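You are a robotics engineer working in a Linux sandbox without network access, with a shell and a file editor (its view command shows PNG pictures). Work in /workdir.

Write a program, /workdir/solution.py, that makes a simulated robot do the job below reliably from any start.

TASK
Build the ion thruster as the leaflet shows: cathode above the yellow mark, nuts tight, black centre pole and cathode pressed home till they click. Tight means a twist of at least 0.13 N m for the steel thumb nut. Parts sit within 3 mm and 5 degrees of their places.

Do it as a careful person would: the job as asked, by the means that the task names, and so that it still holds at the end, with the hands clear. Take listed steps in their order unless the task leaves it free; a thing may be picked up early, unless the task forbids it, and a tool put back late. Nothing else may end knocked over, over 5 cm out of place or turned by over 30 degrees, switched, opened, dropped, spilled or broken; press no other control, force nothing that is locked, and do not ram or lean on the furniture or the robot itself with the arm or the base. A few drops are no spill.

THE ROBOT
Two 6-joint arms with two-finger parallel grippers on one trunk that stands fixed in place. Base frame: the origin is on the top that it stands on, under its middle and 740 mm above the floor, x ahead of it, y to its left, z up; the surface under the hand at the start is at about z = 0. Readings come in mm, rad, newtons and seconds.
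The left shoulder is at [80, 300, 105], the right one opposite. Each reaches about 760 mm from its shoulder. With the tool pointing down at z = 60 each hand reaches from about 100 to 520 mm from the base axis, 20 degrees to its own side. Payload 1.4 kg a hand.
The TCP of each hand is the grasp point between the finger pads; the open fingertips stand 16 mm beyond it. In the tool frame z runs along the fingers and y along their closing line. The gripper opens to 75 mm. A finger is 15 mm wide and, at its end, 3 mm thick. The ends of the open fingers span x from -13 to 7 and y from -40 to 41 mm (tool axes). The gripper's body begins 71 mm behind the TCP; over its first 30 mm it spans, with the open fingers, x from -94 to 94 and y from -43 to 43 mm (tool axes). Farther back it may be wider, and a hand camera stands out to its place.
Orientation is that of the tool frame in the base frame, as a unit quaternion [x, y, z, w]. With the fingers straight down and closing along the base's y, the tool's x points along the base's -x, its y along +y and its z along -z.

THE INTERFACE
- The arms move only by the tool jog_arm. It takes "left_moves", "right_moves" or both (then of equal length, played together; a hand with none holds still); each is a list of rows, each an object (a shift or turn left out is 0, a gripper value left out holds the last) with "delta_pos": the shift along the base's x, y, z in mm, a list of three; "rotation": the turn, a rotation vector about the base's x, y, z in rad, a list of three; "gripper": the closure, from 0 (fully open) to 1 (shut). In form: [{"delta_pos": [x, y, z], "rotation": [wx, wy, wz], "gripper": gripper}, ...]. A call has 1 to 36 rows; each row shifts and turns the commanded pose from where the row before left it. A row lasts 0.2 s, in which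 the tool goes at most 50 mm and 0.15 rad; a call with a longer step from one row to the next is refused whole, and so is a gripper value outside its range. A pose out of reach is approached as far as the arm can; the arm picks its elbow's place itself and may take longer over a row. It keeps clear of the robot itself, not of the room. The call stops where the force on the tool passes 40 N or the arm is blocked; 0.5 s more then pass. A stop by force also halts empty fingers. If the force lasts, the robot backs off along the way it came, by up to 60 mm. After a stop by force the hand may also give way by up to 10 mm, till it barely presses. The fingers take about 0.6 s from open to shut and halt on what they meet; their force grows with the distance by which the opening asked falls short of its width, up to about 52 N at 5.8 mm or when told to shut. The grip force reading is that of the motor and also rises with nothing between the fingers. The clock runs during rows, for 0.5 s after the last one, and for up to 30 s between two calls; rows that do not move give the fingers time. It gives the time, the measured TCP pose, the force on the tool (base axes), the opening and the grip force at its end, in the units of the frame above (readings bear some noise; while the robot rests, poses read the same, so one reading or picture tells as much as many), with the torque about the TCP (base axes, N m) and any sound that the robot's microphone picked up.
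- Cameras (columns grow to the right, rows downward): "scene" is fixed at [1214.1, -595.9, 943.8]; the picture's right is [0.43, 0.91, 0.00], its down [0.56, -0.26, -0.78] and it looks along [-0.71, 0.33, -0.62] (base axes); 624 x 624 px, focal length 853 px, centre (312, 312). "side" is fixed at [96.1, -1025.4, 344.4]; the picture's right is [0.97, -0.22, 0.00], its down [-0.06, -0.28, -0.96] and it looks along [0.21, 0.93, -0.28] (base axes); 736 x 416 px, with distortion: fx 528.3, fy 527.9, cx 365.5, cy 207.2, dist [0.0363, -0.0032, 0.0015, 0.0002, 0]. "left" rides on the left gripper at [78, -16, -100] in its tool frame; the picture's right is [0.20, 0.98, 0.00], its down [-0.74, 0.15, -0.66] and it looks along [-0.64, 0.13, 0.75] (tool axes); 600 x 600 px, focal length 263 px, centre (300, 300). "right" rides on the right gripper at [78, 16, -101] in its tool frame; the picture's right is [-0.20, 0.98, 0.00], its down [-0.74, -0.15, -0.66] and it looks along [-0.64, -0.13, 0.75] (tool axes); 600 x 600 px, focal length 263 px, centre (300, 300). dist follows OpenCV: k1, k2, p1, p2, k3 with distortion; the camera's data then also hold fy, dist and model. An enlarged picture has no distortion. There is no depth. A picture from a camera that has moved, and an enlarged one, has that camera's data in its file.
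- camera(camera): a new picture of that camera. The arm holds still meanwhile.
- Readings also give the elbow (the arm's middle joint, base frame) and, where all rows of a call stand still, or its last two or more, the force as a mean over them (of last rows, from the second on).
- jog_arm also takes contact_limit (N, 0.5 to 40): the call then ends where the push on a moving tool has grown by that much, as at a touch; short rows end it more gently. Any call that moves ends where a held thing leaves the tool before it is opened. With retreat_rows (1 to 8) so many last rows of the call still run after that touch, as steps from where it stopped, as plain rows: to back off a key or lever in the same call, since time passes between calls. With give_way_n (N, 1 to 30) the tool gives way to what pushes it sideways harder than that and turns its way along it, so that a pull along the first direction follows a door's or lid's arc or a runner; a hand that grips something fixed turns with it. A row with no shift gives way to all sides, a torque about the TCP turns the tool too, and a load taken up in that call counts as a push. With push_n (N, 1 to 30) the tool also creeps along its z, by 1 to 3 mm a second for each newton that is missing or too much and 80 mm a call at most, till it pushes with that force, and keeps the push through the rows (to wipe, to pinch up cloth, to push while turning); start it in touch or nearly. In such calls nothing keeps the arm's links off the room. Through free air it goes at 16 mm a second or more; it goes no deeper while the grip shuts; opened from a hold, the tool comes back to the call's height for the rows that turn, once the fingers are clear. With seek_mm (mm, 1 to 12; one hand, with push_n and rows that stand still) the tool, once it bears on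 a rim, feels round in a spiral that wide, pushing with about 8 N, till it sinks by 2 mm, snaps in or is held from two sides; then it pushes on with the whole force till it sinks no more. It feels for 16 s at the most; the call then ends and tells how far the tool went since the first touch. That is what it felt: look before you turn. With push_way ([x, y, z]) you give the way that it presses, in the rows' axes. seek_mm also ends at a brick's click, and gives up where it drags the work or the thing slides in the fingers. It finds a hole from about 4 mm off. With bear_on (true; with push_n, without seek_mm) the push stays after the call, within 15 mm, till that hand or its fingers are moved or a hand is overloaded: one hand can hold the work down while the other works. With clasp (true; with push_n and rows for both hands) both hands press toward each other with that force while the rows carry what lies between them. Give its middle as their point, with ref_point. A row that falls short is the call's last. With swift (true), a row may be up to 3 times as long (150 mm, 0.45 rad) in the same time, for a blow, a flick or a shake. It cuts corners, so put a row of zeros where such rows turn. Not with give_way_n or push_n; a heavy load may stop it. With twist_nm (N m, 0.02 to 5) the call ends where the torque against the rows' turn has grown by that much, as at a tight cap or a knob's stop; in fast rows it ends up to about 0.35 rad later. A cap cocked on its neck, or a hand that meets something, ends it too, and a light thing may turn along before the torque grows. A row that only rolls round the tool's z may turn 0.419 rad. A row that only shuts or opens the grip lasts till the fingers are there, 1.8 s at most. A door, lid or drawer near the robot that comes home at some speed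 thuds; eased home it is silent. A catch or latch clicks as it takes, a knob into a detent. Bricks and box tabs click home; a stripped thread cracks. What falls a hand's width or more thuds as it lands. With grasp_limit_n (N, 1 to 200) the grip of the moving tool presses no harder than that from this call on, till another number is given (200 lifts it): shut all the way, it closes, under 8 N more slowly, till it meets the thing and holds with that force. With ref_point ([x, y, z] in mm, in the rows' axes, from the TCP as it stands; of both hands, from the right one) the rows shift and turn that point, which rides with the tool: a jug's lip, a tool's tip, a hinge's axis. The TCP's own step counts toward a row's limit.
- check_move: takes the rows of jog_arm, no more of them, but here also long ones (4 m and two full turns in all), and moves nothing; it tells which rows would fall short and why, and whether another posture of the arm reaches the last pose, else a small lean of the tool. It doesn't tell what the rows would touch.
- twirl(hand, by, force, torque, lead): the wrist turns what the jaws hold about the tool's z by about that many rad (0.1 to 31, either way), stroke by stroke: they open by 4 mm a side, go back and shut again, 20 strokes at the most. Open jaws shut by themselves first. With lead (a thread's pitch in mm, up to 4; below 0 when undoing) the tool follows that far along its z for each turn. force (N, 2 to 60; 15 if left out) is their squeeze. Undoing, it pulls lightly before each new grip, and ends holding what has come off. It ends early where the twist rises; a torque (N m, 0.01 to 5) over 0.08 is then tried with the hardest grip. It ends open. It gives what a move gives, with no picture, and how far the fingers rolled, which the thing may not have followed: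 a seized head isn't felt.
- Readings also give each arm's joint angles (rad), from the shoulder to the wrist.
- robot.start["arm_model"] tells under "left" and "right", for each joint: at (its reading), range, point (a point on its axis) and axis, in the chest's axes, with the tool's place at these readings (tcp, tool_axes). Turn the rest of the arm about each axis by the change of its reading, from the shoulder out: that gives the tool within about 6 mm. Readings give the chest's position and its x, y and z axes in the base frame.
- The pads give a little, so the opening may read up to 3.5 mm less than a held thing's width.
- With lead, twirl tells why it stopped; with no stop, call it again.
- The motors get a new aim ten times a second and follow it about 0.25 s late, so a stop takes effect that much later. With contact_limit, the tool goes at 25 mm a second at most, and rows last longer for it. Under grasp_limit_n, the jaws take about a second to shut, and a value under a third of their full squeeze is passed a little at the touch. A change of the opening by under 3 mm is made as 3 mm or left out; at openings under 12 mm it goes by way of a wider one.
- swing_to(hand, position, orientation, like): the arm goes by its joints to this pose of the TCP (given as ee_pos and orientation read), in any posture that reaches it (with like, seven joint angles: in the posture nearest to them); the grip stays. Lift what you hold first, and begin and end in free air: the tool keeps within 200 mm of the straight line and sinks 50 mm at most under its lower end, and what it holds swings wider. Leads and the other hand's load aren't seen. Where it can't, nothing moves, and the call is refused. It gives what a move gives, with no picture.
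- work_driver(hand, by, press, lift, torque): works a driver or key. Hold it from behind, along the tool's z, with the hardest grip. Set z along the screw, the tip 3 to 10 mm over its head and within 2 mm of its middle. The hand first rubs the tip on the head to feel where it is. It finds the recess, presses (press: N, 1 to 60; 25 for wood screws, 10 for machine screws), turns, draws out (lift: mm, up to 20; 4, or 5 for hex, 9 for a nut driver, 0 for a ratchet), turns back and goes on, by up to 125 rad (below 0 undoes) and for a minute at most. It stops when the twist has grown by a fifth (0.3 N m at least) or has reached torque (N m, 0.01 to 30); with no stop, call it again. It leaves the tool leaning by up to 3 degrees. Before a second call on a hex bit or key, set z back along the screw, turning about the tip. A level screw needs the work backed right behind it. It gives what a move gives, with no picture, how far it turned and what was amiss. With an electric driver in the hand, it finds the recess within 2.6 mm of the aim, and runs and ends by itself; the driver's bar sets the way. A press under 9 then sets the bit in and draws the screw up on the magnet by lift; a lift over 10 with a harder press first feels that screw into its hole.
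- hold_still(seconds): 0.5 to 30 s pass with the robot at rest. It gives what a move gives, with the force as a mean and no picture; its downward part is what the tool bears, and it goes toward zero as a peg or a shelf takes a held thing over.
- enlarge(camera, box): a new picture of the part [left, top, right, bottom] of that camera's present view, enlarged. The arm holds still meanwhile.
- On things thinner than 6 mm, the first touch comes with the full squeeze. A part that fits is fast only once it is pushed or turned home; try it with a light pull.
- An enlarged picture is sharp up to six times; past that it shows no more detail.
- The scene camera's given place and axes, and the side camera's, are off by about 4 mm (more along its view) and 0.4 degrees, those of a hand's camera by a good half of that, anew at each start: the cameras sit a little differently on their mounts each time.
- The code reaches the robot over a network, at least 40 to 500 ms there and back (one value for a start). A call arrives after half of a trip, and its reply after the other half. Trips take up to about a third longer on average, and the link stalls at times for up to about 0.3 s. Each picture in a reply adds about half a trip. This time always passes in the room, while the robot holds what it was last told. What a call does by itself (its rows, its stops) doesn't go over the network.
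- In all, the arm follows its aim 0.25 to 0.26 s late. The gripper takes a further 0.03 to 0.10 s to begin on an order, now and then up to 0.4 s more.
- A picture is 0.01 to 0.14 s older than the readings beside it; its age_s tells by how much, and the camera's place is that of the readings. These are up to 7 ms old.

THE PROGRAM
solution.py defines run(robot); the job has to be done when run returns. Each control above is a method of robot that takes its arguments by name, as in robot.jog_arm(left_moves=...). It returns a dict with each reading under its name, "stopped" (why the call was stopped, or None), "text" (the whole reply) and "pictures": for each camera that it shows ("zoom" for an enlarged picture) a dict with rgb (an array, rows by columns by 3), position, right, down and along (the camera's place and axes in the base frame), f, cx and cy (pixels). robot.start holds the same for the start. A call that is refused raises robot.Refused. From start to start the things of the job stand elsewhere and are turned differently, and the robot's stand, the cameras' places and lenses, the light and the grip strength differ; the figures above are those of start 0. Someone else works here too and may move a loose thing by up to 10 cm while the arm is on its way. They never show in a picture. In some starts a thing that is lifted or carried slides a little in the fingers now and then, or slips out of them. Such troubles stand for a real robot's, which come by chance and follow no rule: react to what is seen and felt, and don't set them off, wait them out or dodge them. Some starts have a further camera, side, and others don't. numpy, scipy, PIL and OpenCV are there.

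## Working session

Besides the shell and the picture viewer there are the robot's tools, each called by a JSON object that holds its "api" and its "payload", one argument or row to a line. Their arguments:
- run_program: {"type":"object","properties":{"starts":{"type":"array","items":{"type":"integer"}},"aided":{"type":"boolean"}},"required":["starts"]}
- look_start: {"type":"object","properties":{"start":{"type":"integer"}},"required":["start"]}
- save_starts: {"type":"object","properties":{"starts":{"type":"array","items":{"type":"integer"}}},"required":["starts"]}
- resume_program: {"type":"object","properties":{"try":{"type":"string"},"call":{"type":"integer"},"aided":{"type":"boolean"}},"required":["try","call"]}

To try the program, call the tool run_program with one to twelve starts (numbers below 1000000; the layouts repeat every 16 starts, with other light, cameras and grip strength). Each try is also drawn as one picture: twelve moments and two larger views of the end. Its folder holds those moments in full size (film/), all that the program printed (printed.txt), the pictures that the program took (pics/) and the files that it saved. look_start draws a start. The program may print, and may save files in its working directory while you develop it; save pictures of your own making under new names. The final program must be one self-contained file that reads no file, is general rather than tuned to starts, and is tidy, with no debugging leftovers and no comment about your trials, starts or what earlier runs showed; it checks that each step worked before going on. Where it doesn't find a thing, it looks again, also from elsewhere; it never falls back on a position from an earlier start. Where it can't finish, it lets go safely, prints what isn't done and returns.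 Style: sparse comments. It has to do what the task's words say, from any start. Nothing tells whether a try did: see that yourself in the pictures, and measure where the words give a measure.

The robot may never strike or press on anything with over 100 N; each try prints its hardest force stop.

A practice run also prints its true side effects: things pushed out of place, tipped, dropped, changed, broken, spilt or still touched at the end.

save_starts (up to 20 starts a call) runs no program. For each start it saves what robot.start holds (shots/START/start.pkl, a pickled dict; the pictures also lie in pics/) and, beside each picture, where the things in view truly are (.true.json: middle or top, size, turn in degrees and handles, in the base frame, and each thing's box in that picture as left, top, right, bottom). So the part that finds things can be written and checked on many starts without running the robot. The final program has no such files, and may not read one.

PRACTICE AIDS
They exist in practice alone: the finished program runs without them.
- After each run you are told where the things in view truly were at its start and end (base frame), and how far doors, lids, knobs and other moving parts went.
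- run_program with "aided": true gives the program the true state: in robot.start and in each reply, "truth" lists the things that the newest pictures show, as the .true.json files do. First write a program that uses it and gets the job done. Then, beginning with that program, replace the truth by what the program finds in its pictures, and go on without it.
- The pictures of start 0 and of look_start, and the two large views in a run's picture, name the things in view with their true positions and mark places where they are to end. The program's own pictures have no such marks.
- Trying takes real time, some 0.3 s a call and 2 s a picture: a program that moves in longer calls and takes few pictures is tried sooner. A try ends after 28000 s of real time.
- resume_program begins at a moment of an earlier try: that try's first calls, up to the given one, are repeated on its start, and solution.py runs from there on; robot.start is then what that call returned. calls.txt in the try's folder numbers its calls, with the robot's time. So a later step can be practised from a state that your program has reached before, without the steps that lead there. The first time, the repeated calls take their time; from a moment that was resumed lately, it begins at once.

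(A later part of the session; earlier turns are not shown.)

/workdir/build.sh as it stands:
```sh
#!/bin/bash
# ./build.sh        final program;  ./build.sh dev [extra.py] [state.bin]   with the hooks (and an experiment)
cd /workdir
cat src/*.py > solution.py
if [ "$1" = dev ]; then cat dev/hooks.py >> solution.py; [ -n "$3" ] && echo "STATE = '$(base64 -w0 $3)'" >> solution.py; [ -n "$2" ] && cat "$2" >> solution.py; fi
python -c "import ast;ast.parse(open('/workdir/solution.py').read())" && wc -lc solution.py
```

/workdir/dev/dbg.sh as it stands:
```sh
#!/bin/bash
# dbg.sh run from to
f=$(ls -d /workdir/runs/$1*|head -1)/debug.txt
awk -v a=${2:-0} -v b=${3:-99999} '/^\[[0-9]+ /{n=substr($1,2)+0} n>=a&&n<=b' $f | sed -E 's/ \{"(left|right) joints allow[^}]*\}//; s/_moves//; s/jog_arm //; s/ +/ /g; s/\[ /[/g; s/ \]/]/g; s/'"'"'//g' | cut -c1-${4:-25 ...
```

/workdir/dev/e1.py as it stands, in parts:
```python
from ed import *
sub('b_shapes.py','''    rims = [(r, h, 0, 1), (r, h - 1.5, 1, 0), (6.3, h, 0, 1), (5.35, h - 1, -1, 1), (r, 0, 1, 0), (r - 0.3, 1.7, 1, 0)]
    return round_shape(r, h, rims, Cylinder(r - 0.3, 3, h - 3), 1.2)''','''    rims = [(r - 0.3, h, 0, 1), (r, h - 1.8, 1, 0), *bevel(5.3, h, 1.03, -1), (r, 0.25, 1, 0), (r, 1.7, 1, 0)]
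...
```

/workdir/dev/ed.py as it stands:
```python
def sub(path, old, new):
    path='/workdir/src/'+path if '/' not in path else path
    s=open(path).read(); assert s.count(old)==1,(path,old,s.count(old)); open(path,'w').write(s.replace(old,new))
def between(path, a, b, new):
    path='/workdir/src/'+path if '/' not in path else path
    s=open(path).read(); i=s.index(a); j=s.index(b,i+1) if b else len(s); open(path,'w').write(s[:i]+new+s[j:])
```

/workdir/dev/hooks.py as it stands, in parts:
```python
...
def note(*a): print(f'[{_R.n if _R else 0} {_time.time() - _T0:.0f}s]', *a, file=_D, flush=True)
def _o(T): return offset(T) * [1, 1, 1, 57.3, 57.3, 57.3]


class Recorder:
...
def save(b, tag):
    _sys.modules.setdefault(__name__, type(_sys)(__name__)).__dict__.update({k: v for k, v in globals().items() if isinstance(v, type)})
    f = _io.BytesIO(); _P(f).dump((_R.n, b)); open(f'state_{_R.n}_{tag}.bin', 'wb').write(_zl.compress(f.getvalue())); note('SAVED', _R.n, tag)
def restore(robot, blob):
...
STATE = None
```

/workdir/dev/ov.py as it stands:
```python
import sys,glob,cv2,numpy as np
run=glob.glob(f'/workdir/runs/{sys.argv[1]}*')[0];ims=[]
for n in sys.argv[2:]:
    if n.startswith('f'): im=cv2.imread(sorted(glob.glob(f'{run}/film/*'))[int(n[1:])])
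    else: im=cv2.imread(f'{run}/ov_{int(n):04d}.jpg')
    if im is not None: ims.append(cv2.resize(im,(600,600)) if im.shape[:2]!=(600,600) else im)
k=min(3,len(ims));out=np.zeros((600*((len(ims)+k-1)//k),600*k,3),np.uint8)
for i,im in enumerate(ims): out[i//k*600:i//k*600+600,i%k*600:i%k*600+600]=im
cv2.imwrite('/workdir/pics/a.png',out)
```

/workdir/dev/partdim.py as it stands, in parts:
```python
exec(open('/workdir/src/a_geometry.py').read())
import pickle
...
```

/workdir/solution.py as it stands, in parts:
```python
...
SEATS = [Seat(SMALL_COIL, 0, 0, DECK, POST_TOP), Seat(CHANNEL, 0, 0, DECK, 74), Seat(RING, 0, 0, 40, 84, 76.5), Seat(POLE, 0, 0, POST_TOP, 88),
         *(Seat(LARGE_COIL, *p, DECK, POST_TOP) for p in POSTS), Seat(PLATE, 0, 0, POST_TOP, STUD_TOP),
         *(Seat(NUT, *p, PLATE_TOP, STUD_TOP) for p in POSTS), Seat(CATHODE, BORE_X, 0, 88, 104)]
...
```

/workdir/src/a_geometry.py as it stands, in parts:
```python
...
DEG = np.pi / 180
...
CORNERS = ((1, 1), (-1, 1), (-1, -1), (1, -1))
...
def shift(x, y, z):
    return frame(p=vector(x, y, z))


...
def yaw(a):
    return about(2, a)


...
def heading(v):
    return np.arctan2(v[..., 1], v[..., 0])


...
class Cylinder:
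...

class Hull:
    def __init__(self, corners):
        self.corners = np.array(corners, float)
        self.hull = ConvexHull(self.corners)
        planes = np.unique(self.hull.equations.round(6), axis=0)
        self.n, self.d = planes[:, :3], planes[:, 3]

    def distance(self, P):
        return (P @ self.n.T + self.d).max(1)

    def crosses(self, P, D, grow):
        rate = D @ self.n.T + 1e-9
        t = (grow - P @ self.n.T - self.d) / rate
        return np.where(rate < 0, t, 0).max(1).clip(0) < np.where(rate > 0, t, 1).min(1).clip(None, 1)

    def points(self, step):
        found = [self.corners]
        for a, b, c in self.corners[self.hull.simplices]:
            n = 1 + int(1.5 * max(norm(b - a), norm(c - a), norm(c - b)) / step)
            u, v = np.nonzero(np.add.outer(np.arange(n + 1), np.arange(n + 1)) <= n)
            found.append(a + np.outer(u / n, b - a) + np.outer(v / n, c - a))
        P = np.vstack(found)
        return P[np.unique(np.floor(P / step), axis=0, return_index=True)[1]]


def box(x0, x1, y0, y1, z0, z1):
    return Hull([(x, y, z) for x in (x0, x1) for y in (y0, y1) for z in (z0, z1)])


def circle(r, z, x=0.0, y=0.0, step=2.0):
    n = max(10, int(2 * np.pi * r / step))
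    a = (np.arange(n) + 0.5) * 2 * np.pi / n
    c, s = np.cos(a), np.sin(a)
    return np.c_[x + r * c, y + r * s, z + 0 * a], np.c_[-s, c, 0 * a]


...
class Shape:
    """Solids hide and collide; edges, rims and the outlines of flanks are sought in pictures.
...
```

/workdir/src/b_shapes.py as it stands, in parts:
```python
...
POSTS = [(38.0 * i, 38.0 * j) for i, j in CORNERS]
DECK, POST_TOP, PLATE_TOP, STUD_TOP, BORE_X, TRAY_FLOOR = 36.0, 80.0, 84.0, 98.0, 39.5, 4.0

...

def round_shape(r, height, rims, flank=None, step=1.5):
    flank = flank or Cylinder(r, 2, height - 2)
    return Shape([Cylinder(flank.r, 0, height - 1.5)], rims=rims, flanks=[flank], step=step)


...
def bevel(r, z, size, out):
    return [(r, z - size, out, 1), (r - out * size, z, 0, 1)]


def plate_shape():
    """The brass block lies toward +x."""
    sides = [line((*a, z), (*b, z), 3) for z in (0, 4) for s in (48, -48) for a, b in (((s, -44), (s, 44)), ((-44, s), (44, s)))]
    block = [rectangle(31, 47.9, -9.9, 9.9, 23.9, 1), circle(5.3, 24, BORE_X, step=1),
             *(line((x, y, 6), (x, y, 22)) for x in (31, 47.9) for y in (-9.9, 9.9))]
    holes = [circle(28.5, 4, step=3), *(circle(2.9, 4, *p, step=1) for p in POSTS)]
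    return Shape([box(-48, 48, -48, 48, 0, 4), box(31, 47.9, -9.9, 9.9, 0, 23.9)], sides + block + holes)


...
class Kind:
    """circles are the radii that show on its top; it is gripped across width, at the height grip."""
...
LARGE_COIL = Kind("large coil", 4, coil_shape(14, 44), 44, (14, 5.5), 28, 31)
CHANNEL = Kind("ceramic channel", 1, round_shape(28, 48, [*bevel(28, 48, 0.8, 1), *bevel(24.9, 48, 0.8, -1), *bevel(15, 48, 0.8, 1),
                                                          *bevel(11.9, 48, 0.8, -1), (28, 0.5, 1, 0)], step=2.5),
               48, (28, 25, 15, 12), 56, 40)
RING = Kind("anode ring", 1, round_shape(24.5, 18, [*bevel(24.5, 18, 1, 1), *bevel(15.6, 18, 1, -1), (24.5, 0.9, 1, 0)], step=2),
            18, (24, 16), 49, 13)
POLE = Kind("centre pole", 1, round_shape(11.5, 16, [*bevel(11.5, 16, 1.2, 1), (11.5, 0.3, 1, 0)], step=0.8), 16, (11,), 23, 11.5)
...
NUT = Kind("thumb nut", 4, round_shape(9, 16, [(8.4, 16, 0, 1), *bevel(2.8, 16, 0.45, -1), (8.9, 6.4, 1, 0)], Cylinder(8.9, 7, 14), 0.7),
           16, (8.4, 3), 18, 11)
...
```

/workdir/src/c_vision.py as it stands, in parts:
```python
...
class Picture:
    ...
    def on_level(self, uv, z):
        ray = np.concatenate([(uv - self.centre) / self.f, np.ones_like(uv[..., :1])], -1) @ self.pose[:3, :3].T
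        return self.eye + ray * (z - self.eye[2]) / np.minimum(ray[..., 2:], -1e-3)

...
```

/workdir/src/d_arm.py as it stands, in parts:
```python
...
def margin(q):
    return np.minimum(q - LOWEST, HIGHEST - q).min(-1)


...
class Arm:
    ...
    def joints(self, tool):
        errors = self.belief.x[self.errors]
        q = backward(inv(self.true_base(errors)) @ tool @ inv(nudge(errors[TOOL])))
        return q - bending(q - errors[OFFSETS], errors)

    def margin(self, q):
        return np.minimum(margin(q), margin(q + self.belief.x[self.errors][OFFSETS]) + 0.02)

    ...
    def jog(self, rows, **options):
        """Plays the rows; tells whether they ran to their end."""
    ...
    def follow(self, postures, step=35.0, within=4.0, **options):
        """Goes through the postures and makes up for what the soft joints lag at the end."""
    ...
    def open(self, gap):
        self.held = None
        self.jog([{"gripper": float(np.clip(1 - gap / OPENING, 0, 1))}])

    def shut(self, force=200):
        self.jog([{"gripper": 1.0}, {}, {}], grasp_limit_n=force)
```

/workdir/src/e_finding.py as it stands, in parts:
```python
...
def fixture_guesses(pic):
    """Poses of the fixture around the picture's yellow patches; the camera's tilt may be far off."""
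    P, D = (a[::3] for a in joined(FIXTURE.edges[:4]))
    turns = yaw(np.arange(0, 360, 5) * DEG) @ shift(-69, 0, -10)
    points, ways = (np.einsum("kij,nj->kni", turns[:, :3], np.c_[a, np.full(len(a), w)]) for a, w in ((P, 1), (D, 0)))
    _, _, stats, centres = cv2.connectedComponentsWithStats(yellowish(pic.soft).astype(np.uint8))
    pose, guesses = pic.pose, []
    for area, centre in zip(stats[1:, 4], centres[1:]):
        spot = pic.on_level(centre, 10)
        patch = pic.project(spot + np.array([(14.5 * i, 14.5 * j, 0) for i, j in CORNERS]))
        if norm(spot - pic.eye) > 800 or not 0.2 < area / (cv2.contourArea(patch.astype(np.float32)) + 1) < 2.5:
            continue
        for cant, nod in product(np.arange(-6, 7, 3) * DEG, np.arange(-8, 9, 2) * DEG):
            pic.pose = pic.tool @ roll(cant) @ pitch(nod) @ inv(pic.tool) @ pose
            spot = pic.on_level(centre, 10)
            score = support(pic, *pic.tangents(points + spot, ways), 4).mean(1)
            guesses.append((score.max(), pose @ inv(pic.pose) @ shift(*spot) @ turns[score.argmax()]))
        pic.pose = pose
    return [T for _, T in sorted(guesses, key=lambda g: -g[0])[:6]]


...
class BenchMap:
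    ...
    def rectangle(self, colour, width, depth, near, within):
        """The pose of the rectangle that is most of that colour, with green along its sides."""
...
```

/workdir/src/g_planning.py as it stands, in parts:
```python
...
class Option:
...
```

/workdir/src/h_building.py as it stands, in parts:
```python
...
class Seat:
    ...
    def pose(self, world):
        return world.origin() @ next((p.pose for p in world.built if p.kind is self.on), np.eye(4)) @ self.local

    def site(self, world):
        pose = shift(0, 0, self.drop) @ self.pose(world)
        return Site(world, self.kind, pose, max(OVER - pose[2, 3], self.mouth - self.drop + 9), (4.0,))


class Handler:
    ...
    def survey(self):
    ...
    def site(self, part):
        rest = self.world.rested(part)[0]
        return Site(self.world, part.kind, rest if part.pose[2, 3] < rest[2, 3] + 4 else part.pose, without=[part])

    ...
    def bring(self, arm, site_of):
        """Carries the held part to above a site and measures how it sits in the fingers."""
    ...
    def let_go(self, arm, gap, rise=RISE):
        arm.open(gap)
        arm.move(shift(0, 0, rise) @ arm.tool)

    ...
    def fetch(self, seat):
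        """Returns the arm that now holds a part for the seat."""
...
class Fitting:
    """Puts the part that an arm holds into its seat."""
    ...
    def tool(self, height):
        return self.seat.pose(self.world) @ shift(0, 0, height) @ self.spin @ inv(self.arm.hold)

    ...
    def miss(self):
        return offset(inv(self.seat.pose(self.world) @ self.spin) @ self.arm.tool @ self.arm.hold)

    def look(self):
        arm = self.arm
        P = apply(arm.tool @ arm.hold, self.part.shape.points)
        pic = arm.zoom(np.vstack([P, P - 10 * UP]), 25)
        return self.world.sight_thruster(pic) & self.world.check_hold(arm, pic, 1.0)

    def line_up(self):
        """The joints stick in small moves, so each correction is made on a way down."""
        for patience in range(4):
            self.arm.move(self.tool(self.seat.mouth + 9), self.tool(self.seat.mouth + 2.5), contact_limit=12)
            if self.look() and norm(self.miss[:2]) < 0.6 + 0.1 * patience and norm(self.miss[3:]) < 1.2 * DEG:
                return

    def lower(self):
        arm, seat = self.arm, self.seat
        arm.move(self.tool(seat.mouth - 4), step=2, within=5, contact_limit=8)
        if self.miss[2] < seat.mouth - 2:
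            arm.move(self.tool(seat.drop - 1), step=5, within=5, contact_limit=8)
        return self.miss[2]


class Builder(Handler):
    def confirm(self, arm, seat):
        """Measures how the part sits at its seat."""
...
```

View /workdir/pics/a.png

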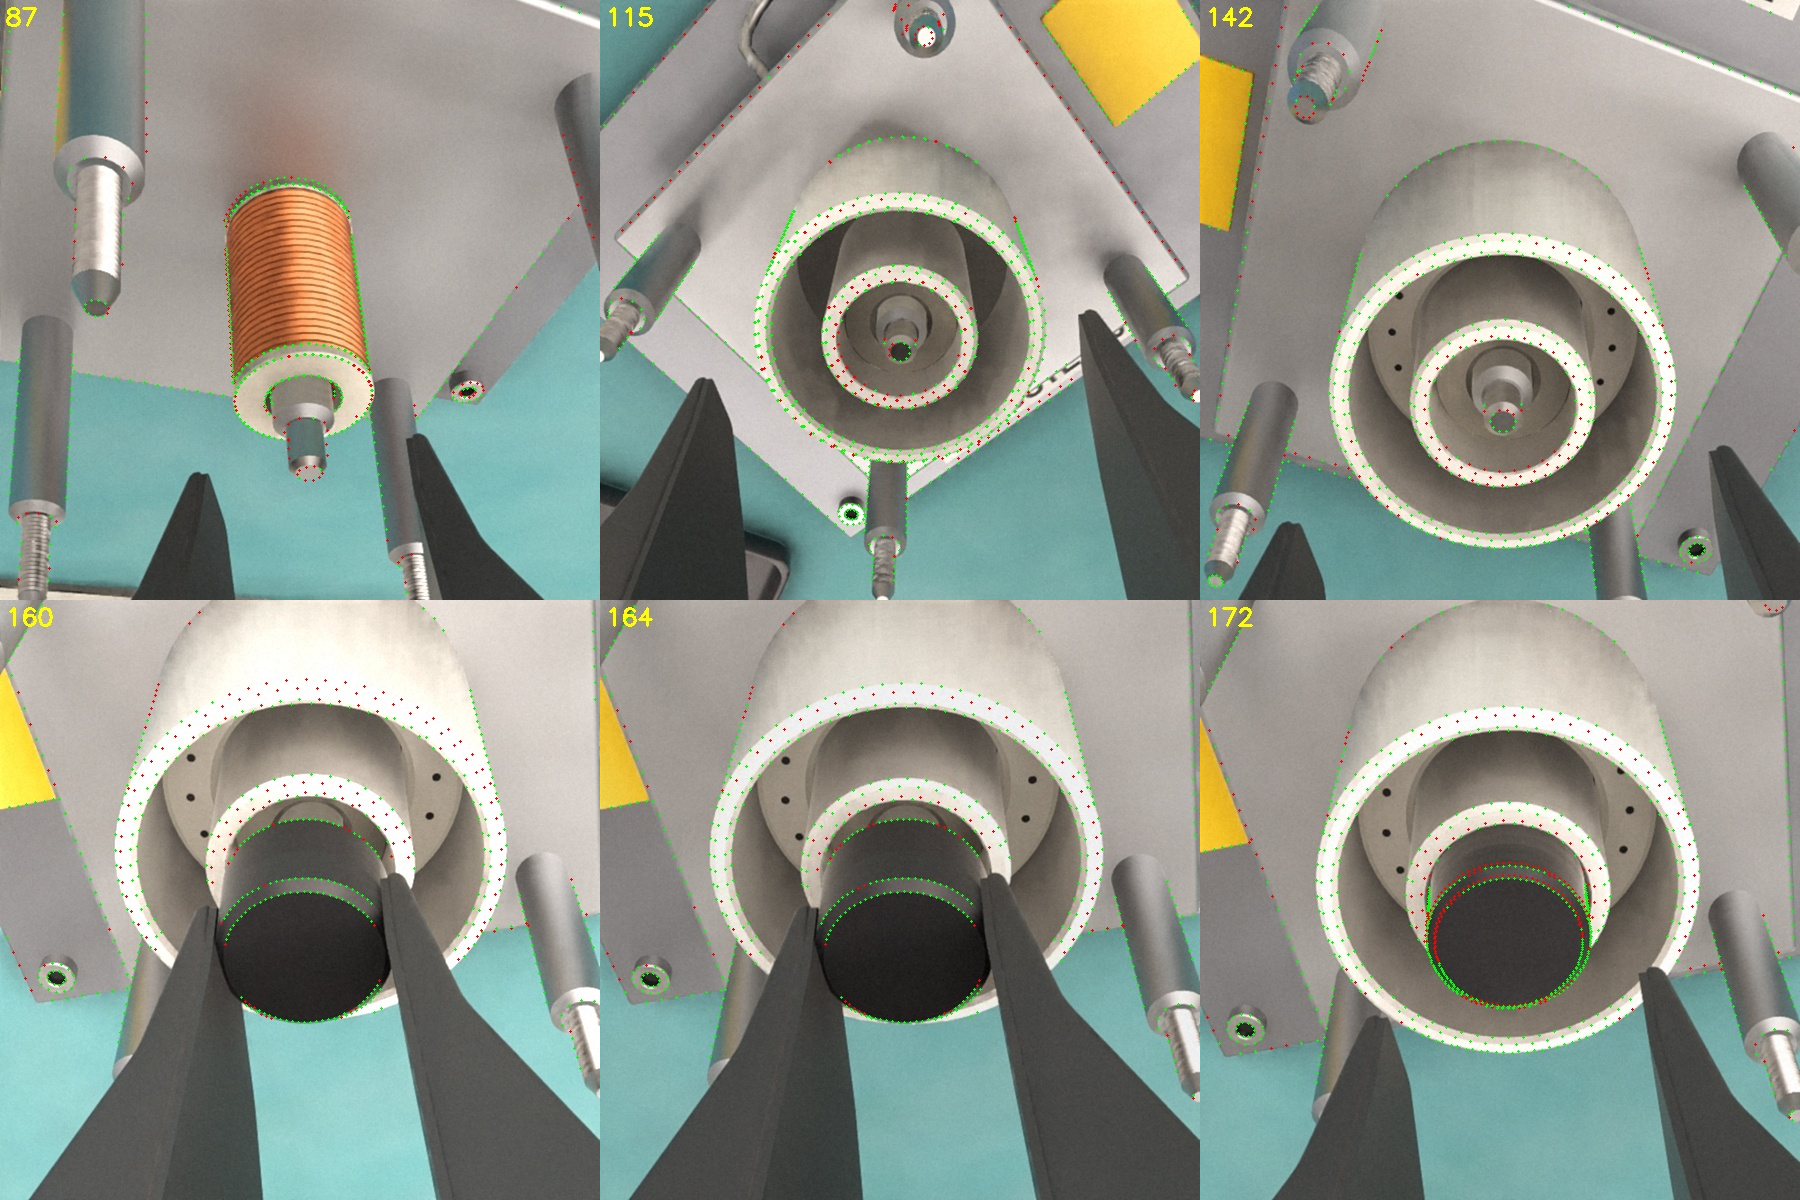

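```bash
cd /workdir/dev && cat > e2.py <<'E'
from ed import *
sub('a_geometry.py','class Hull:','''class Tube(Cylinder):
    """One sees into it from above."""

    def __init__(self, r, bore, z0, z1):
        super().__init__(r, z0, z1)
        self.bore = bore

    def crosses(self, P, D, grow):
        mouth = P + D * (self.z1 - P[:, 2:]) / (D[:, 2:] + 1e-9)
        shows = (norm(P[:, :2], axis=1) < self.bore) & (norm(mouth[:, :2], axis=1) < self.bore - grow) & (P[:, 2] > self.z0)
        return super().crosses(P, D, grow) & ~shows


class Hull:''')
between('b_shapes.py','DECK, POST_TOP','def round_shape','''DECK, POST_TOP, PLATE_TOP, STUD_TOP, BORE_X, TRAY_FLOOR = 38.0, 82.0, 86.0, 100.0, 39.5, 4.0


def fixture_shape():
    """The yellow mark lies toward +x."""
    posts = POSTS + [(0, 0)]
    pins = [Cylinder(2.5, 84, 96, *p) for p in POSTS] + [Cylinder(3, 83, 89)]
    base = Hull([(x * i, y * j, z) for x, y, z in ((84.5, 69.5, 0), (84.5, 69.5, 9.7), (83, 68, 12)) for i, j in CORNERS])
    solids = [base, box(-49.3, 49.3, -49.3, 49.3, 30, 37.4), Cylinder(3, 82, 89), *(Cylinder(2.5, 82, 98, *p) for p in POSTS),
              *(Cylinder(5, 32, 80.5, *p) for p in posts)]
    edges = [rectangle(-84.5, 84.5, -69.5, 69.5, 9.7, 4), rectangle(-49.3, 49.3, -49.3, 49.3, 37.4, 3),
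             rectangle(56.1, 82, -16, 16, 12, 2), rectangle(-39, 39, -67, -57, 12, 4), circle(2, 90.1),
             *(circle(r, 14.2, 75 * i, 60 * j) for r in (4.3, 2.1) for i, j in CORNERS),
             *(circle(1.2, STUD_TOP, *p) for p in POSTS), *(circle(3.5, POST_TOP, *p) for p in posts)]
    return Shape(solids, edges, flanks=pins + [Cylinder(5, 40, 79, *p) for p in posts], step=3)


''')
sub('b_shapes.py','def plate_shape():','''def channel_shape():
    rims = [bevel(r, 48, 0.8, out)[0] for r, out in ((28, 1), (24.9, -1), (15, 1), (11.9, -1))] + [(28, 0.5, 1, 0)]
    return Shape([Tube(28, 24.8, 0, 47), Tube(14.8, 11.8, 0, 47)], rims=rims, flanks=[Cylinder(28, 2, 46)], step=2)


def plate_shape():''')
between('b_shapes.py','CHANNEL = Kind(','RING = Kind(','''CHANNEL = Kind("ceramic channel", 1, channel_shape(), 48, (28, 25, 15, 12), 56, 40)
''')
sub('e_finding.py','shift(-69, 0, -10)','shift(-69, 0, -12)')
s=open('../src/e_finding.py').read().replace('on_level(centre, 10)','on_level(centre, 12)');open('../src/e_finding.py','w').write(s)
E
python e2.py && cd .. && grep -n "84\b\|98\b\|\b80\b" src/[c-h]*.py | head; cat > dev/exp4.py <<'E'
def run(robot):
    try:
        if STATE: b = restore(robot, STATE)
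        else:
            b = Builder(Recorder(robot)); b.survey(); save(b, 'survey')
        w = b.world
        for seat in SEATS[len(w.built):10]:
            for k in range(3):
                try: arm = b.fetch(seat); break
                except Trouble: pass
            part = arm.held
            stance = b.bring(arm, lambda: seat.site(w))
            arm.follow(between([arm.q, stance.above])[1:])
            f = Fitting(w, arm, seat, stance)
            try:
                f.line_up(); note('MISS', f.miss * [1, 1, 1, 57, 57, 57])
                if seat.kind is NUT: save(b, 'lined'); return
                note('LOWER', f.lower(), f.miss * [1, 1, 1, 57, 57, 57])
                if seat.kind is POLE:
                    for n in (12, 28):
                        arm.jog([{}] * 10, push_n=n, push_way=[0, 0, -1]); note('PRESS', f.miss)
            except Lost: note('LOST')
            b.let_go(arm, stance.gap, 30)
            part = b.confirm(arm, seat); note('CONFIRM', _o(part.pose))
            w.built.append(part)
            save(b, 'built')
    except Exception:
        note(_tb.format_exc()); print(_tb.format_exc()[-300:])
E
./build.sh dev dev/exp4.py
```

```text
src/e_finding.py:131:    spots = plan.place(*peaks((cv2.GaussianBlur(white, (0, 0), 2.5) - cv2.GaussianBlur(white, (0, 0), 7)) * plan.shown, 11, 5, 80), 15)
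src/h_building.py:108:        spots = [s for s in spots if all(b.clearance(s[None], 80) > (75 if part.kind is PLATE else 55) for b in world.things(part) + MOUNTS)]
 1690 78610 solution.py
```

{"api": "run_program", "payload": {
  "starts": [0]
}}

```text
start 0: the program ran to its end; ended at 486 s after 352 calls; force stops 0; side effects: ion nut3 is still touched; picture: runs/016_start0/film.png
truly, at the start (base frame, mm): small coil middle [337.0, 168.0, 23.0], turned -63.0 degrees; ceramic channel middle [196.0, -317.0, 28.0], turned -86.0 degrees; anode ring middle [332.0, -302.0, 13.0], turned -86.0 degrees; large coil middle [303.0, 235.0, 26.0], turned -63.0 degrees; large coil middle [371.0, 101.0, 26.0], turned -63.0 degrees; large coil middle [386.0, 237.0, 26.0], turned -63.0 degrees; large coil middle [422.0, 166.0, 26.0], turned -63.0 degrees; pole plate middle [322.0, -426.0, 16.0], turned -86.0 degrees; steel thumb nut middle [232.0, 203.0, 12.0], turned -63.0 degrees; steel thumb nut middle [256.0, 156.0, 12.0], turned -63.0 degrees; steel thumb nut middle [279.0, 110.0, 12.0], turned -63.0 degrees; steel thumb nut middle [302.0, 63.0, 12.0], turned -63.0 degrees; centre pole middle [198.0, -399.0, 12.0], turned -86.0 degrees; hollow cathode middle [299.0, -542.0, 8.0], turned -25.0 degrees; black kit tray middle [337.0, 168.0, 6.0], turned -63.0 degrees; blue kit tray middle [269.0, -384.0, 6.0], turned -86.0 degrees
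truly, at the end (base frame, mm): small coil middle [347.0, -105.0, 57.0], turned -92.0 degrees; ceramic channel middle [347.0, -105.0, 62.0], turned 115.0 degrees; anode ring middle [346.0, -106.0, 51.0], turned -55.0 degrees; large coil middle [309.0, -67.0, 60.0], turned -102.0 degrees; large coil middle [385.0, -143.0, 60.0], turned -123.0 degrees; large coil middle [309.0, -144.0, 60.0], turned -155.0 degrees; large coil middle [384.0, -67.0, 60.0], turned -83.0 degrees; pole plate middle [347.0, -105.0, 94.0], turned -89.0 degrees; steel thumb nut middle [232.0, 203.0, 12.0], turned -63.0 degrees; steel thumb nut middle [256.0, 156.0, 12.0], turned -63.0 degrees; steel thumb nut middle [279.0, 110.0, 12.0], turned -63.0 degrees; steel thumb nut middle [384.0, -143.0, 111.0], turned -93.0 degrees; centre pole middle [347.0, -105.0, 90.0], turned -6.0 degrees; hollow cathode middle [299.0, -542.0, 8.0], turned -25.0 degrees; leaflet middle [668.0, -69.0, 133.0], turned -89.0 degrees; blue kit tray middle [269.0, -384.0, 6.0], turned -86.0 degrees
```

```bash
cd /workdir && dev/dbg.sh 016 0 400 170 | grep -E "MISS|LOWER|CONFIRM|PRESS|TROUBLE|LOST|SAVED.*lined|grasp |stopped|heard|Trace" | sed -E 's/\{right.*\} \[/[/'; dev/dbg.sh 016 296 400 170 | grep -E "fit " | tail -22
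```

```text
[69 107s] grasp right small coil@[339. 169. 24.] [-4.9 0. 38. 0. 156. 0.] opt(cost=0.00 above=[1.05 0.89 0.75 1.03 -0.01 0.03] gap=37.00)
[88 129s] MISS [0.08 0.48 46.09 -0.07 0.1 0.07]
[90 133s] LOWER -0.09119651451583621 [-0.04 -0.65 -0.09 0.13 -0.11 -0.18]
[93 135s] CONFIRM [0.04 -0.11 38.14 0.02 0.04 0.]
[95 143s] grasp right ceramic channel@[197. -316. 26.] [1.7 0. 51.9 -0. -172. -0.] opt(cost=0.02 above=[-0.38 -0.28 2.25 1.26 -0.05 0.51] gap=70.00)
[117 186s] MISS [0.31 -0.82 43.35 -0.09 0.14 -0.16]
[119 191s] LOWER -0.03182648304950675 [0.85 0.31 -0.03 0.13 -0.18 0.07]
[122 193s] CONFIRM [0.29 -0.31 38.34 -0.05 -0.16 0.]
[124 201s] grasp right anode ring@[333. -301. 10.] [0. 0. 25. 0. 180. 0.] opt(cost=0.00 above=[-0.01 0.17 1.91 1.03 0. 0.01] gap=63.00)
[138 222s] MISS [-0.01 0.22 44.85 0.14 0.52 -0.04]
[140 224s] LOWER 36.57857486231339 [-0.06 0.26 36.58 0.03 0.17 0.04]
[143 227s] CONFIRM [0.31 -0.75 41.64 0.05 0.14 0.]
[145 234s] grasp right centre pole@[198. -401. 6.] [0. 0. 23.5 0. 180. 0.] opt(cost=0.02 above=[-0.82 -0.25 2.3 1.04 0.02 0.6] gap=37.00)
[162 264s] MISS [0.21 -0.46 10.25 0.09 0.33 0.07]
[164 268s] LOWER 0.13488595689657146 [0.97 -0.11 0.13 -0.03 -0.39 0.]
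[165 273s] [347.6 -97.8 105.7] F [1.2 -1.3 7.8] M [-0.06 0.06 0.01] gap 21.5 {heard: snap}
[165 273s] PRESS [0.88 -0.09 -2.08 0. -0.02 -0.]
[166 278s] PRESS [-0.64 -0.35 -5.84 0.01 -0.02 -0.]
[170 283s] CONFIRM [0.21 0.92 81.3 -0.31 -0.02 0.]
[172 287s] grasp right large coil@[372. 101. 26.] [-3.3 0. 42.5 0. 164. 0.] opt(cost=0.00 above=[0.92 0.88 0.72 1.2 0.01 0.08] gap=42.00)
[175 290s] grasp TROUBLE the large coil is not where it was
[175 290s] fetch TROUBLE the large coil is not where it was
[177 293s] grasp right large coil@[370. 102. 27.] [-3.3 0. 42.5 0. 164. 0.] opt(cost=0.00 above=[0.93 0.88 0.72 1.2 0.01 0.08] gap=42.00)
[194 312s] MISS [-0.15 -0.35 46.96 0.1 0.15 -0.1]
[196 316s] LOWER -0.9917896131477519 [1.03 -0.08 -0.99 -0.15 -0.32 0.19]
[199 319s] CONFIRM [38.01 38.36 37.82 0.2 0.01 -0.]
[205 326s] grasp right large coil@[424. 168. 25.] [-6.4 0. 41.2 0. 148. 0.] opt(cost=0.00 above=[0.93 0.99 0.58 0.95 0.02 0.08] gap=42.00)
[227 351s] MISS [0.45 -0.23 46.76 0.04 0.22 -0.12]
[229 355s] LOWER 1.0707182337811574 [0.34 0.35 1.07 -0.16 -0.1 -0.1]
[233 358s] CONFIRM [-38.2 37.9 38.14 0.13 0.19 0.]
[239 369s] grasp left large coil@[304. 234. 25.] [-3.3 0. 42.5 0. 164. 0.] opt(cost=0.00 above=[-0.25 -0.15 2.15 0.87 -0.01 -0.06] gap=42.00)
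[256 393s] MISS [-0.17 -0.1 46.69 -0.06 0.26 0.11]
[258 398s] LOWER 0.06233816944410364 [1.33 -0.46 0.06 -0.23 -0.47 0.06]
[261 400s] CONFIRM [-38.02 -38.02 38.16 0.19 -0.04 0.]
[263 406s] grasp left large coil@[385. 237. 28.] [0. 0. 43. 0. 180. 0.] opt(cost=0.00 above=[-0.19 0.42 1.51 1.22 0.01 -0.] gap=42.00)
[284 442s] grasp right large coil@[156. -0. 20.] [-1.7 0. 42.9 0. 172. 0.] opt(cost=0.00 above=[1.29 0.19 1.79 0.96 0. 0.09] gap=42.00)
[300 462s] MISS [0.41 0.24 45.22 -0.32 0.1 -0.01]
[302 467s] LOWER -1.1198940796283807 [1.07 0.34 -1.12 0.17 -0.32 0.07]
[306 470s] CONFIRM [38.19 -38.23 38.13 0.14 0.17 0.]
[309 476s] grasp right pole plate@[322. -425. 16.] [39.5 0. 24. 127.3 -127.3 -0.] opt(cost=0.02 above=[-0.5 0.29 1.75 1.05 0.01 -0.55] gap=31.00)
[326 502s] MISS [0.04 -0.64 21.13 -0.48 0.19 -0.24]
[328 505s] LOWER 0.5108093468737245 [-0.16 -0.59 0.51 -0.18 -0.16 0.06]
[331 508s] CONFIRM [0.22 0.03 81.92 0.04 0.02 -0.14]
[335 513s] grasp right thumb nut@[303. 65. 11.] [0. 0. 23. 0. 180. 0.] opt(cost=0.01 above=[0.96 0.85 0.87 1.36 -0.01 0.46] gap=32.00)
[352 533s] MISS [-0.39 0.01 15.6 0.14 -0.15 0.09]
[352 533s] SAVED 352 lined
[320 494s] fit sight_thruster measure thruster 0.85/564 [-0.29 0.1 0.64 -0.16 0.07 -0.1] at [346.8 -104.2 0.6] f=568
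[321 495s] fit bring check_hold pole plate 0.93/316 [0.03 0.55 0.09 0.01 -0.07 0.12] at [345.6 -105.2 122.3] f=523
[324 499s] fit sight_thruster measure thruster 0.86/474 [0. -0.46 0.26 -0.13 -0. -0.04] at [346.3 -104.5 0.3] f=446
[324 499s] fit look check_hold pole plate 0.90/316 [0.01 -0. -0.03 0.02 0.04 0.01] at [346.8 -104.4 101.5] f=446
[326 502s] fit sight_thruster measure thruster 0.85/444 [0.37 0.17 0.11 -0.08 0.04 -0.11] at [346.9 -104.8 0.1] f=446
[326 502s] fit look check_hold pole plate 0.91/316 [-0.02 0.02 -0.02 0.01 -0.04 -0.02] at [345.7 -104.6 102.9] f=446
[331 508s] fit sight_thruster measure thruster 0.75/1155 [-0.62 -0.75 -0.02 -0.11 0.18 0.03] at [346. -103.9 -0.] f=519
[331 508s] fit g confirm pole plate 0.90/250 [0.22 0.03 -0.08 0.04 0.02 -0.14] at [346.7 -104.7 81.9] f=519
[333 511s] fit recheck match thumb nut 0.73/179 [0.89 1.71 -0.79 0.09 -0.16 0.] at [303.1 64.9 3.1] f=263
[334 512s] fit inspect match thumb nut 0.83/179 [0.52 1.66 -0.87 -0.51 0.68 0.] at [302.7 64.8 3.] f=1579
[334 512s] fit recheck match thumb nut 0.68/182 [-2.09 3.19 1.11 0.26 0. -0.] at [279.5 110.6 4.8] f=263
[335 513s] fit inspect match thumb nut 0.85/182 [-2.27 4.16 0.04 0.59 0.54 0.] at [279.4 111.5 3.7] f=1579
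[339 517s] fit inspect match thumb nut 0.72/179 [0.05 -1.29 -1. 0.3 -0.2 0.] at [303.6 63.8 3.] f=1579
[339 517s] fit inspect match thumb nut 0.72/179 [0.16 -1.38 -1.14 0.02 -0.3 -0.] at [303.7 63.8 2.9] f=1579
[341 519s] fit inspect match thumb nut 0.69/180 [-0.27 -0.26 0.82 0.53 0.58 0.] at [303.5 63.4 4.2] f=1579
[341 519s] fit inspect match thumb nut 0.72/180 [-0.37 -0.19 0.93 0.73 0.67 0.] at [303.4 63.4 4.4] f=1579
[346 527s] fit sight_thruster measure thruster 0.78/1011 [-0.63 0.11 0.78 0.14 0.07 0.01] at [346.8 -103.9 0.8] f=509
[347 528s] fit bring check_hold thumb nut 0.84/125 [0.49 -0.4 -0.64 -0.53 -0.13 0.01] at [385.6 -142.3 126.1] f=1579
[350 531s] fit sight_thruster measure thruster 0.78/189 [-0.12 0.64 -0.17 0. 0.2 -0.04] at [347.4 -104.4 -0.2] f=1128
[350 531s] fit look check_hold thumb nut 0.80/125 [0.12 -0.03 -0.15 -0.05 -0. -0.] at [384.9 -142.5 102.] f=1128
[352 533s] fit sight_thruster measure thruster 0.75/194 [-0.22 -0.04 0.31 -0.06 0.19 -0.05] at [346.7 -104.3 0.3] f=1128
[352 533s] fit look check_hold thumb nut 0.82/125 [-0. 0.04 0.01 0.14 -0.03 0.] at [384.6 -141.9 101.9] f=1128
```

```bash
cd /workdir && dev/dbg.sh 016 171 182 170 | grep -E "fit "; python dev/ov.py 016 175 180 339 341 347 352
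```

```text
[175 290s] fit inspect match large coil 0.60/273 [2.33 0.67 0.25 0.03 -0.9 0.] at [373.1 103.3 4.3] f=1294
[175 290s] fit inspect match large coil 0.59/273 [2.33 0.66 0.25 0.01 -0.9 0.] at [373.1 103.3 4.2] f=1294
[181 296s] fit inspect match large coil 0.60/275 [2.06 0.08 -0.17 -0.05 -0.93 0.] at [371.7 103.7 3.8] f=1294
[181 296s] fit inspect match large coil 0.61/275 [2.06 0.08 -0.16 -0.06 -0.94 0.] at [371.7 103.7 3.8] f=1294[ WARN:0@0.022] global loadsave.cpp:275 findDecoder imread_('/workdir/runs/016_start0/ov_0180.jpg'): can't open/read file: check file path/integrity
```

View /workdir/pics/a.png

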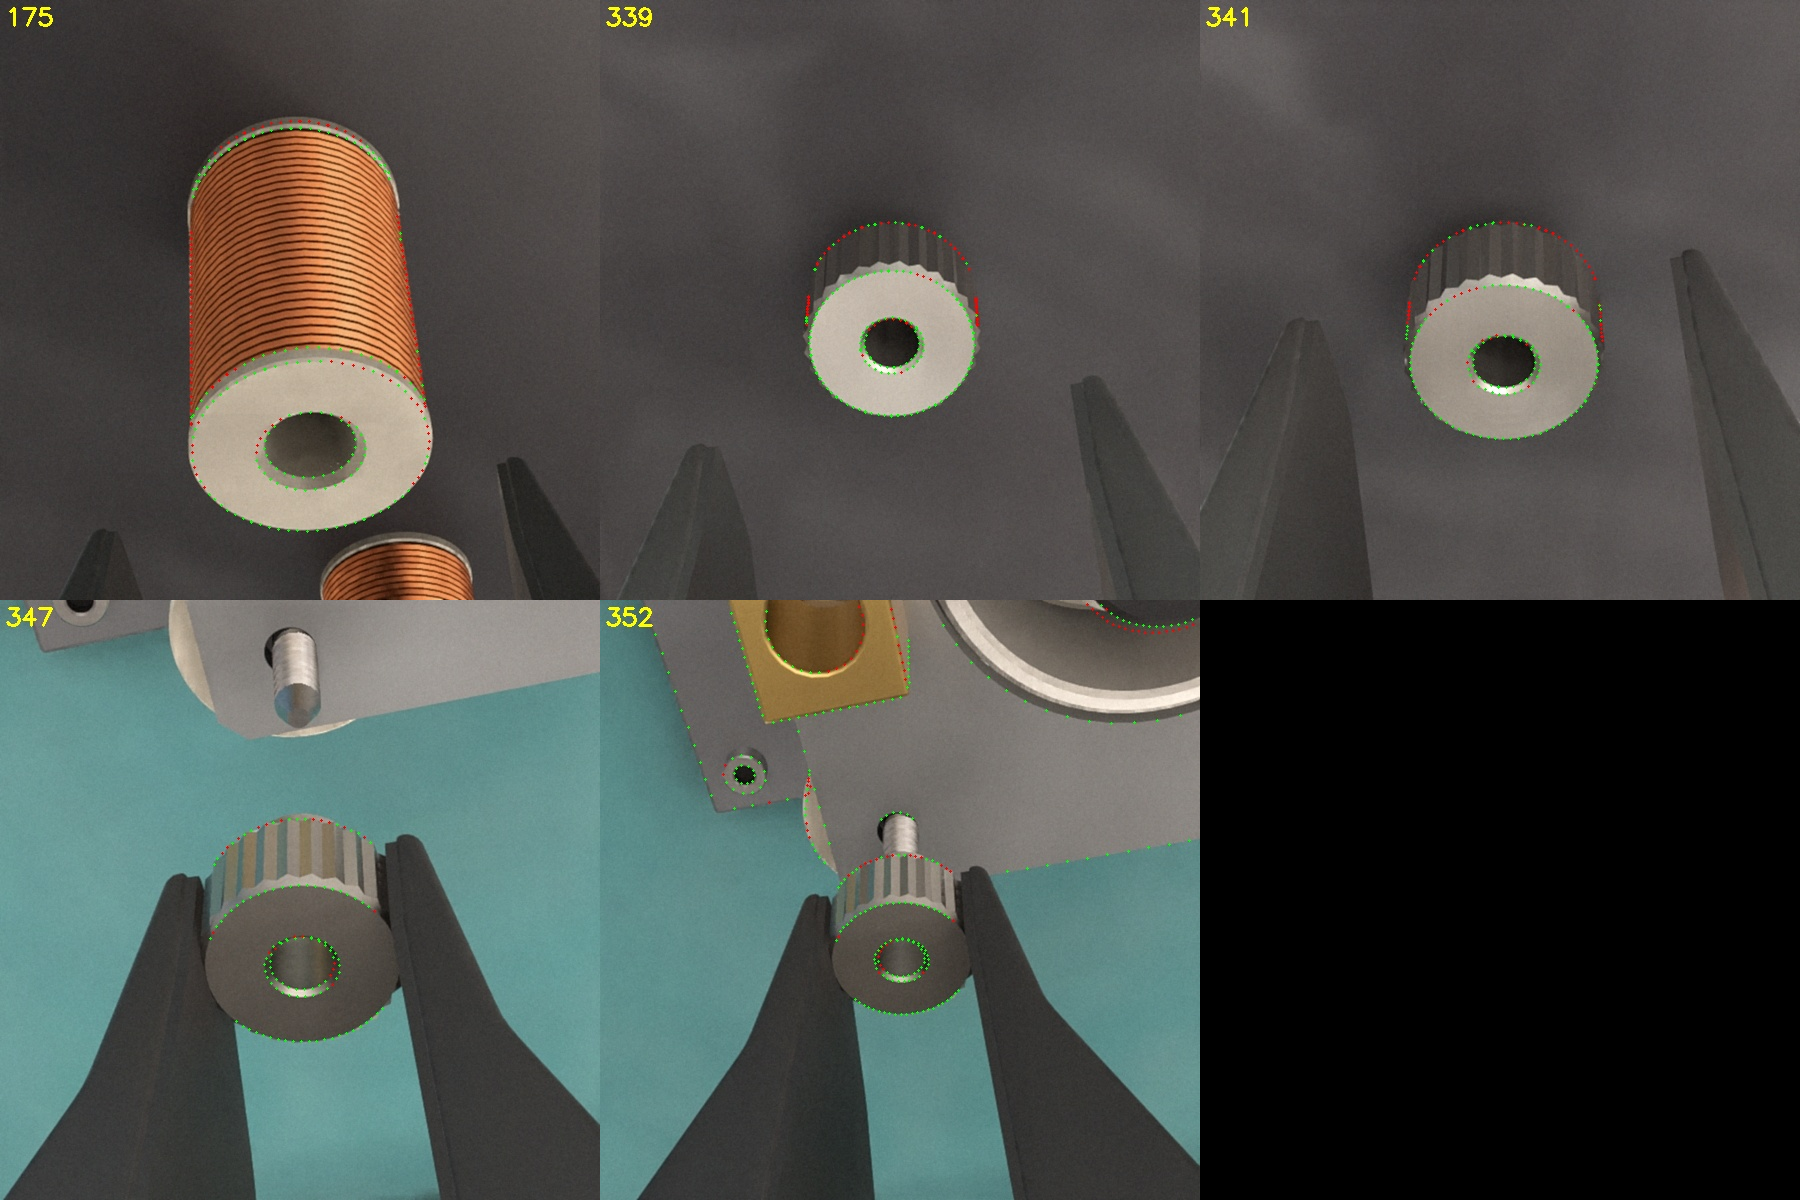

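```bash
cd /workdir && cat > dev/exp5.py <<'E'
def run(robot):
    try:
        b = restore(robot, STATE); w = b.world; seat = SEATS[len(w.built)]
        arm = next(a for a in b.arms if a.held)
        f = Fitting(w, arm, seat, Option(0, pose=arm.tool @ arm.hold))
        f.spin = yaw(heading(f.spin[:, 0]))
        def show(t): note(t, f.miss * [1, 1, 1, 57, 57, 57], arm.q)
        show('start')
        note('LOWER', f.lower()); f.look(); show('low')
        arm.jog([{}] * 4, push_n=4, push_way=[0, 0, -1]); f.look(); show('pushed')
        spin0 = f.spin; h = f.miss[2]
        def stroke(a0, a1, **k):
            tools = []
            for a in np.linspace(a0, a1, 2 + int(abs(a1 - a0) / 10))[1:]:
                f.spin = spin0 @ yaw(a * DEG); tools.append(f.tool(h))
            arm.follow(arm.joints(np.array(tools)), within=10, **k)
        note('margins', [(a, round(float(arm.margin(arm.joints(seat.pose(w) @ shift(0, 0, h) @ spin0 @ yaw(a * DEG) @ inv(arm.hold)))), 2)) for a in range(-180, 181, 30)])
        part = arm.held
        stroke(0, -60, twist_nm=0.2); f.look(); show('s0'); h = f.miss[2]
        for k in range(6):
            arm.open(26); stroke(-60, 60); arm.shut(); arm.held = part; f.look(); show('back'); h = f.miss[2]
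            stroke(60, -60, twist_nm=0.2); f.look(); show('turned'); h = f.miss[2]
        save(b, 'turning')
    except Exception:
        note(_tb.format_exc()); print(_tb.format_exc()[-300:])
E
./build.sh dev dev/exp5.py runs/016_start0/state_352_lined.bin
```

```text
   1688 1629879 solution.py
```

{"api": "resume_program", "payload": {
  "try": "016_start0",
  "call": 352
}}

```text
start 0: the program ran to its end; ended at 586 s after 43 calls; force stops 0; side effects: ion nut3 is still touched; picture: runs/017_start0/film.png
truly, at the start (base frame, mm): small coil middle [337.0, 168.0, 23.0], turned -63.0 degrees; ceramic channel middle [196.0, -317.0, 28.0], turned -86.0 degrees; anode ring middle [332.0, -302.0, 13.0], turned -86.0 degrees; large coil middle [303.0, 235.0, 26.0], turned -63.0 degrees; large coil middle [371.0, 101.0, 26.0], turned -63.0 degrees; large coil middle [386.0, 237.0, 26.0], turned -63.0 degrees; large coil middle [422.0, 166.0, 26.0], turned -63.0 degrees; pole plate middle [322.0, -426.0, 16.0], turned -86.0 degrees; steel thumb nut middle [232.0, 203.0, 12.0], turned -63.0 degrees; steel thumb nut middle [256.0, 156.0, 12.0], turned -63.0 degrees; steel thumb nut middle [279.0, 110.0, 12.0], turned -63.0 degrees; steel thumb nut middle [302.0, 63.0, 12.0], turned -63.0 degrees; centre pole middle [198.0, -399.0, 12.0], turned -86.0 degrees; hollow cathode middle [299.0, -542.0, 8.0], turned -25.0 degrees; black kit tray middle [337.0, 168.0, 6.0], turned -63.0 degrees; blue kit tray middle [269.0, -384.0, 6.0], turned -86.0 degrees
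truly, at the end (base frame, mm): small coil middle [347.0, -105.0, 57.0], turned -92.0 degrees; ceramic channel middle [347.0, -105.0, 62.0], turned 115.0 degrees; anode ring middle [346.0, -106.0, 51.0], turned -55.0 degrees; large coil middle [309.0, -67.0, 60.0], turned -102.0 degrees; large coil middle [385.0, -143.0, 60.0], turned -123.0 degrees; large coil middle [309.0, -144.0, 60.0], turned -155.0 degrees; large coil middle [384.0, -67.0, 60.0], turned -83.0 degrees; pole plate middle [347.0, -105.0, 94.0], turned -89.0 degrees; steel thumb nut middle [232.0, 203.0, 12.0], turned -63.0 degrees; steel thumb nut middle [256.0, 156.0, 12.0], turned -63.0 degrees; steel thumb nut middle [279.0, 110.0, 12.0], turned -63.0 degrees; steel thumb nut middle [386.0, -143.0, 97.0], turned -146.0 degrees; centre pole middle [347.0, -105.0, 90.0], turned -6.0 degrees; hollow cathode middle [299.0, -542.0, 8.0], turned -25.0 degrees; leaflet middle [668.0, -69.0, 133.0], turned -89.0 degrees; blue kit tray middle [269.0, -384.0, 6.0], turned -86.0 degrees
```

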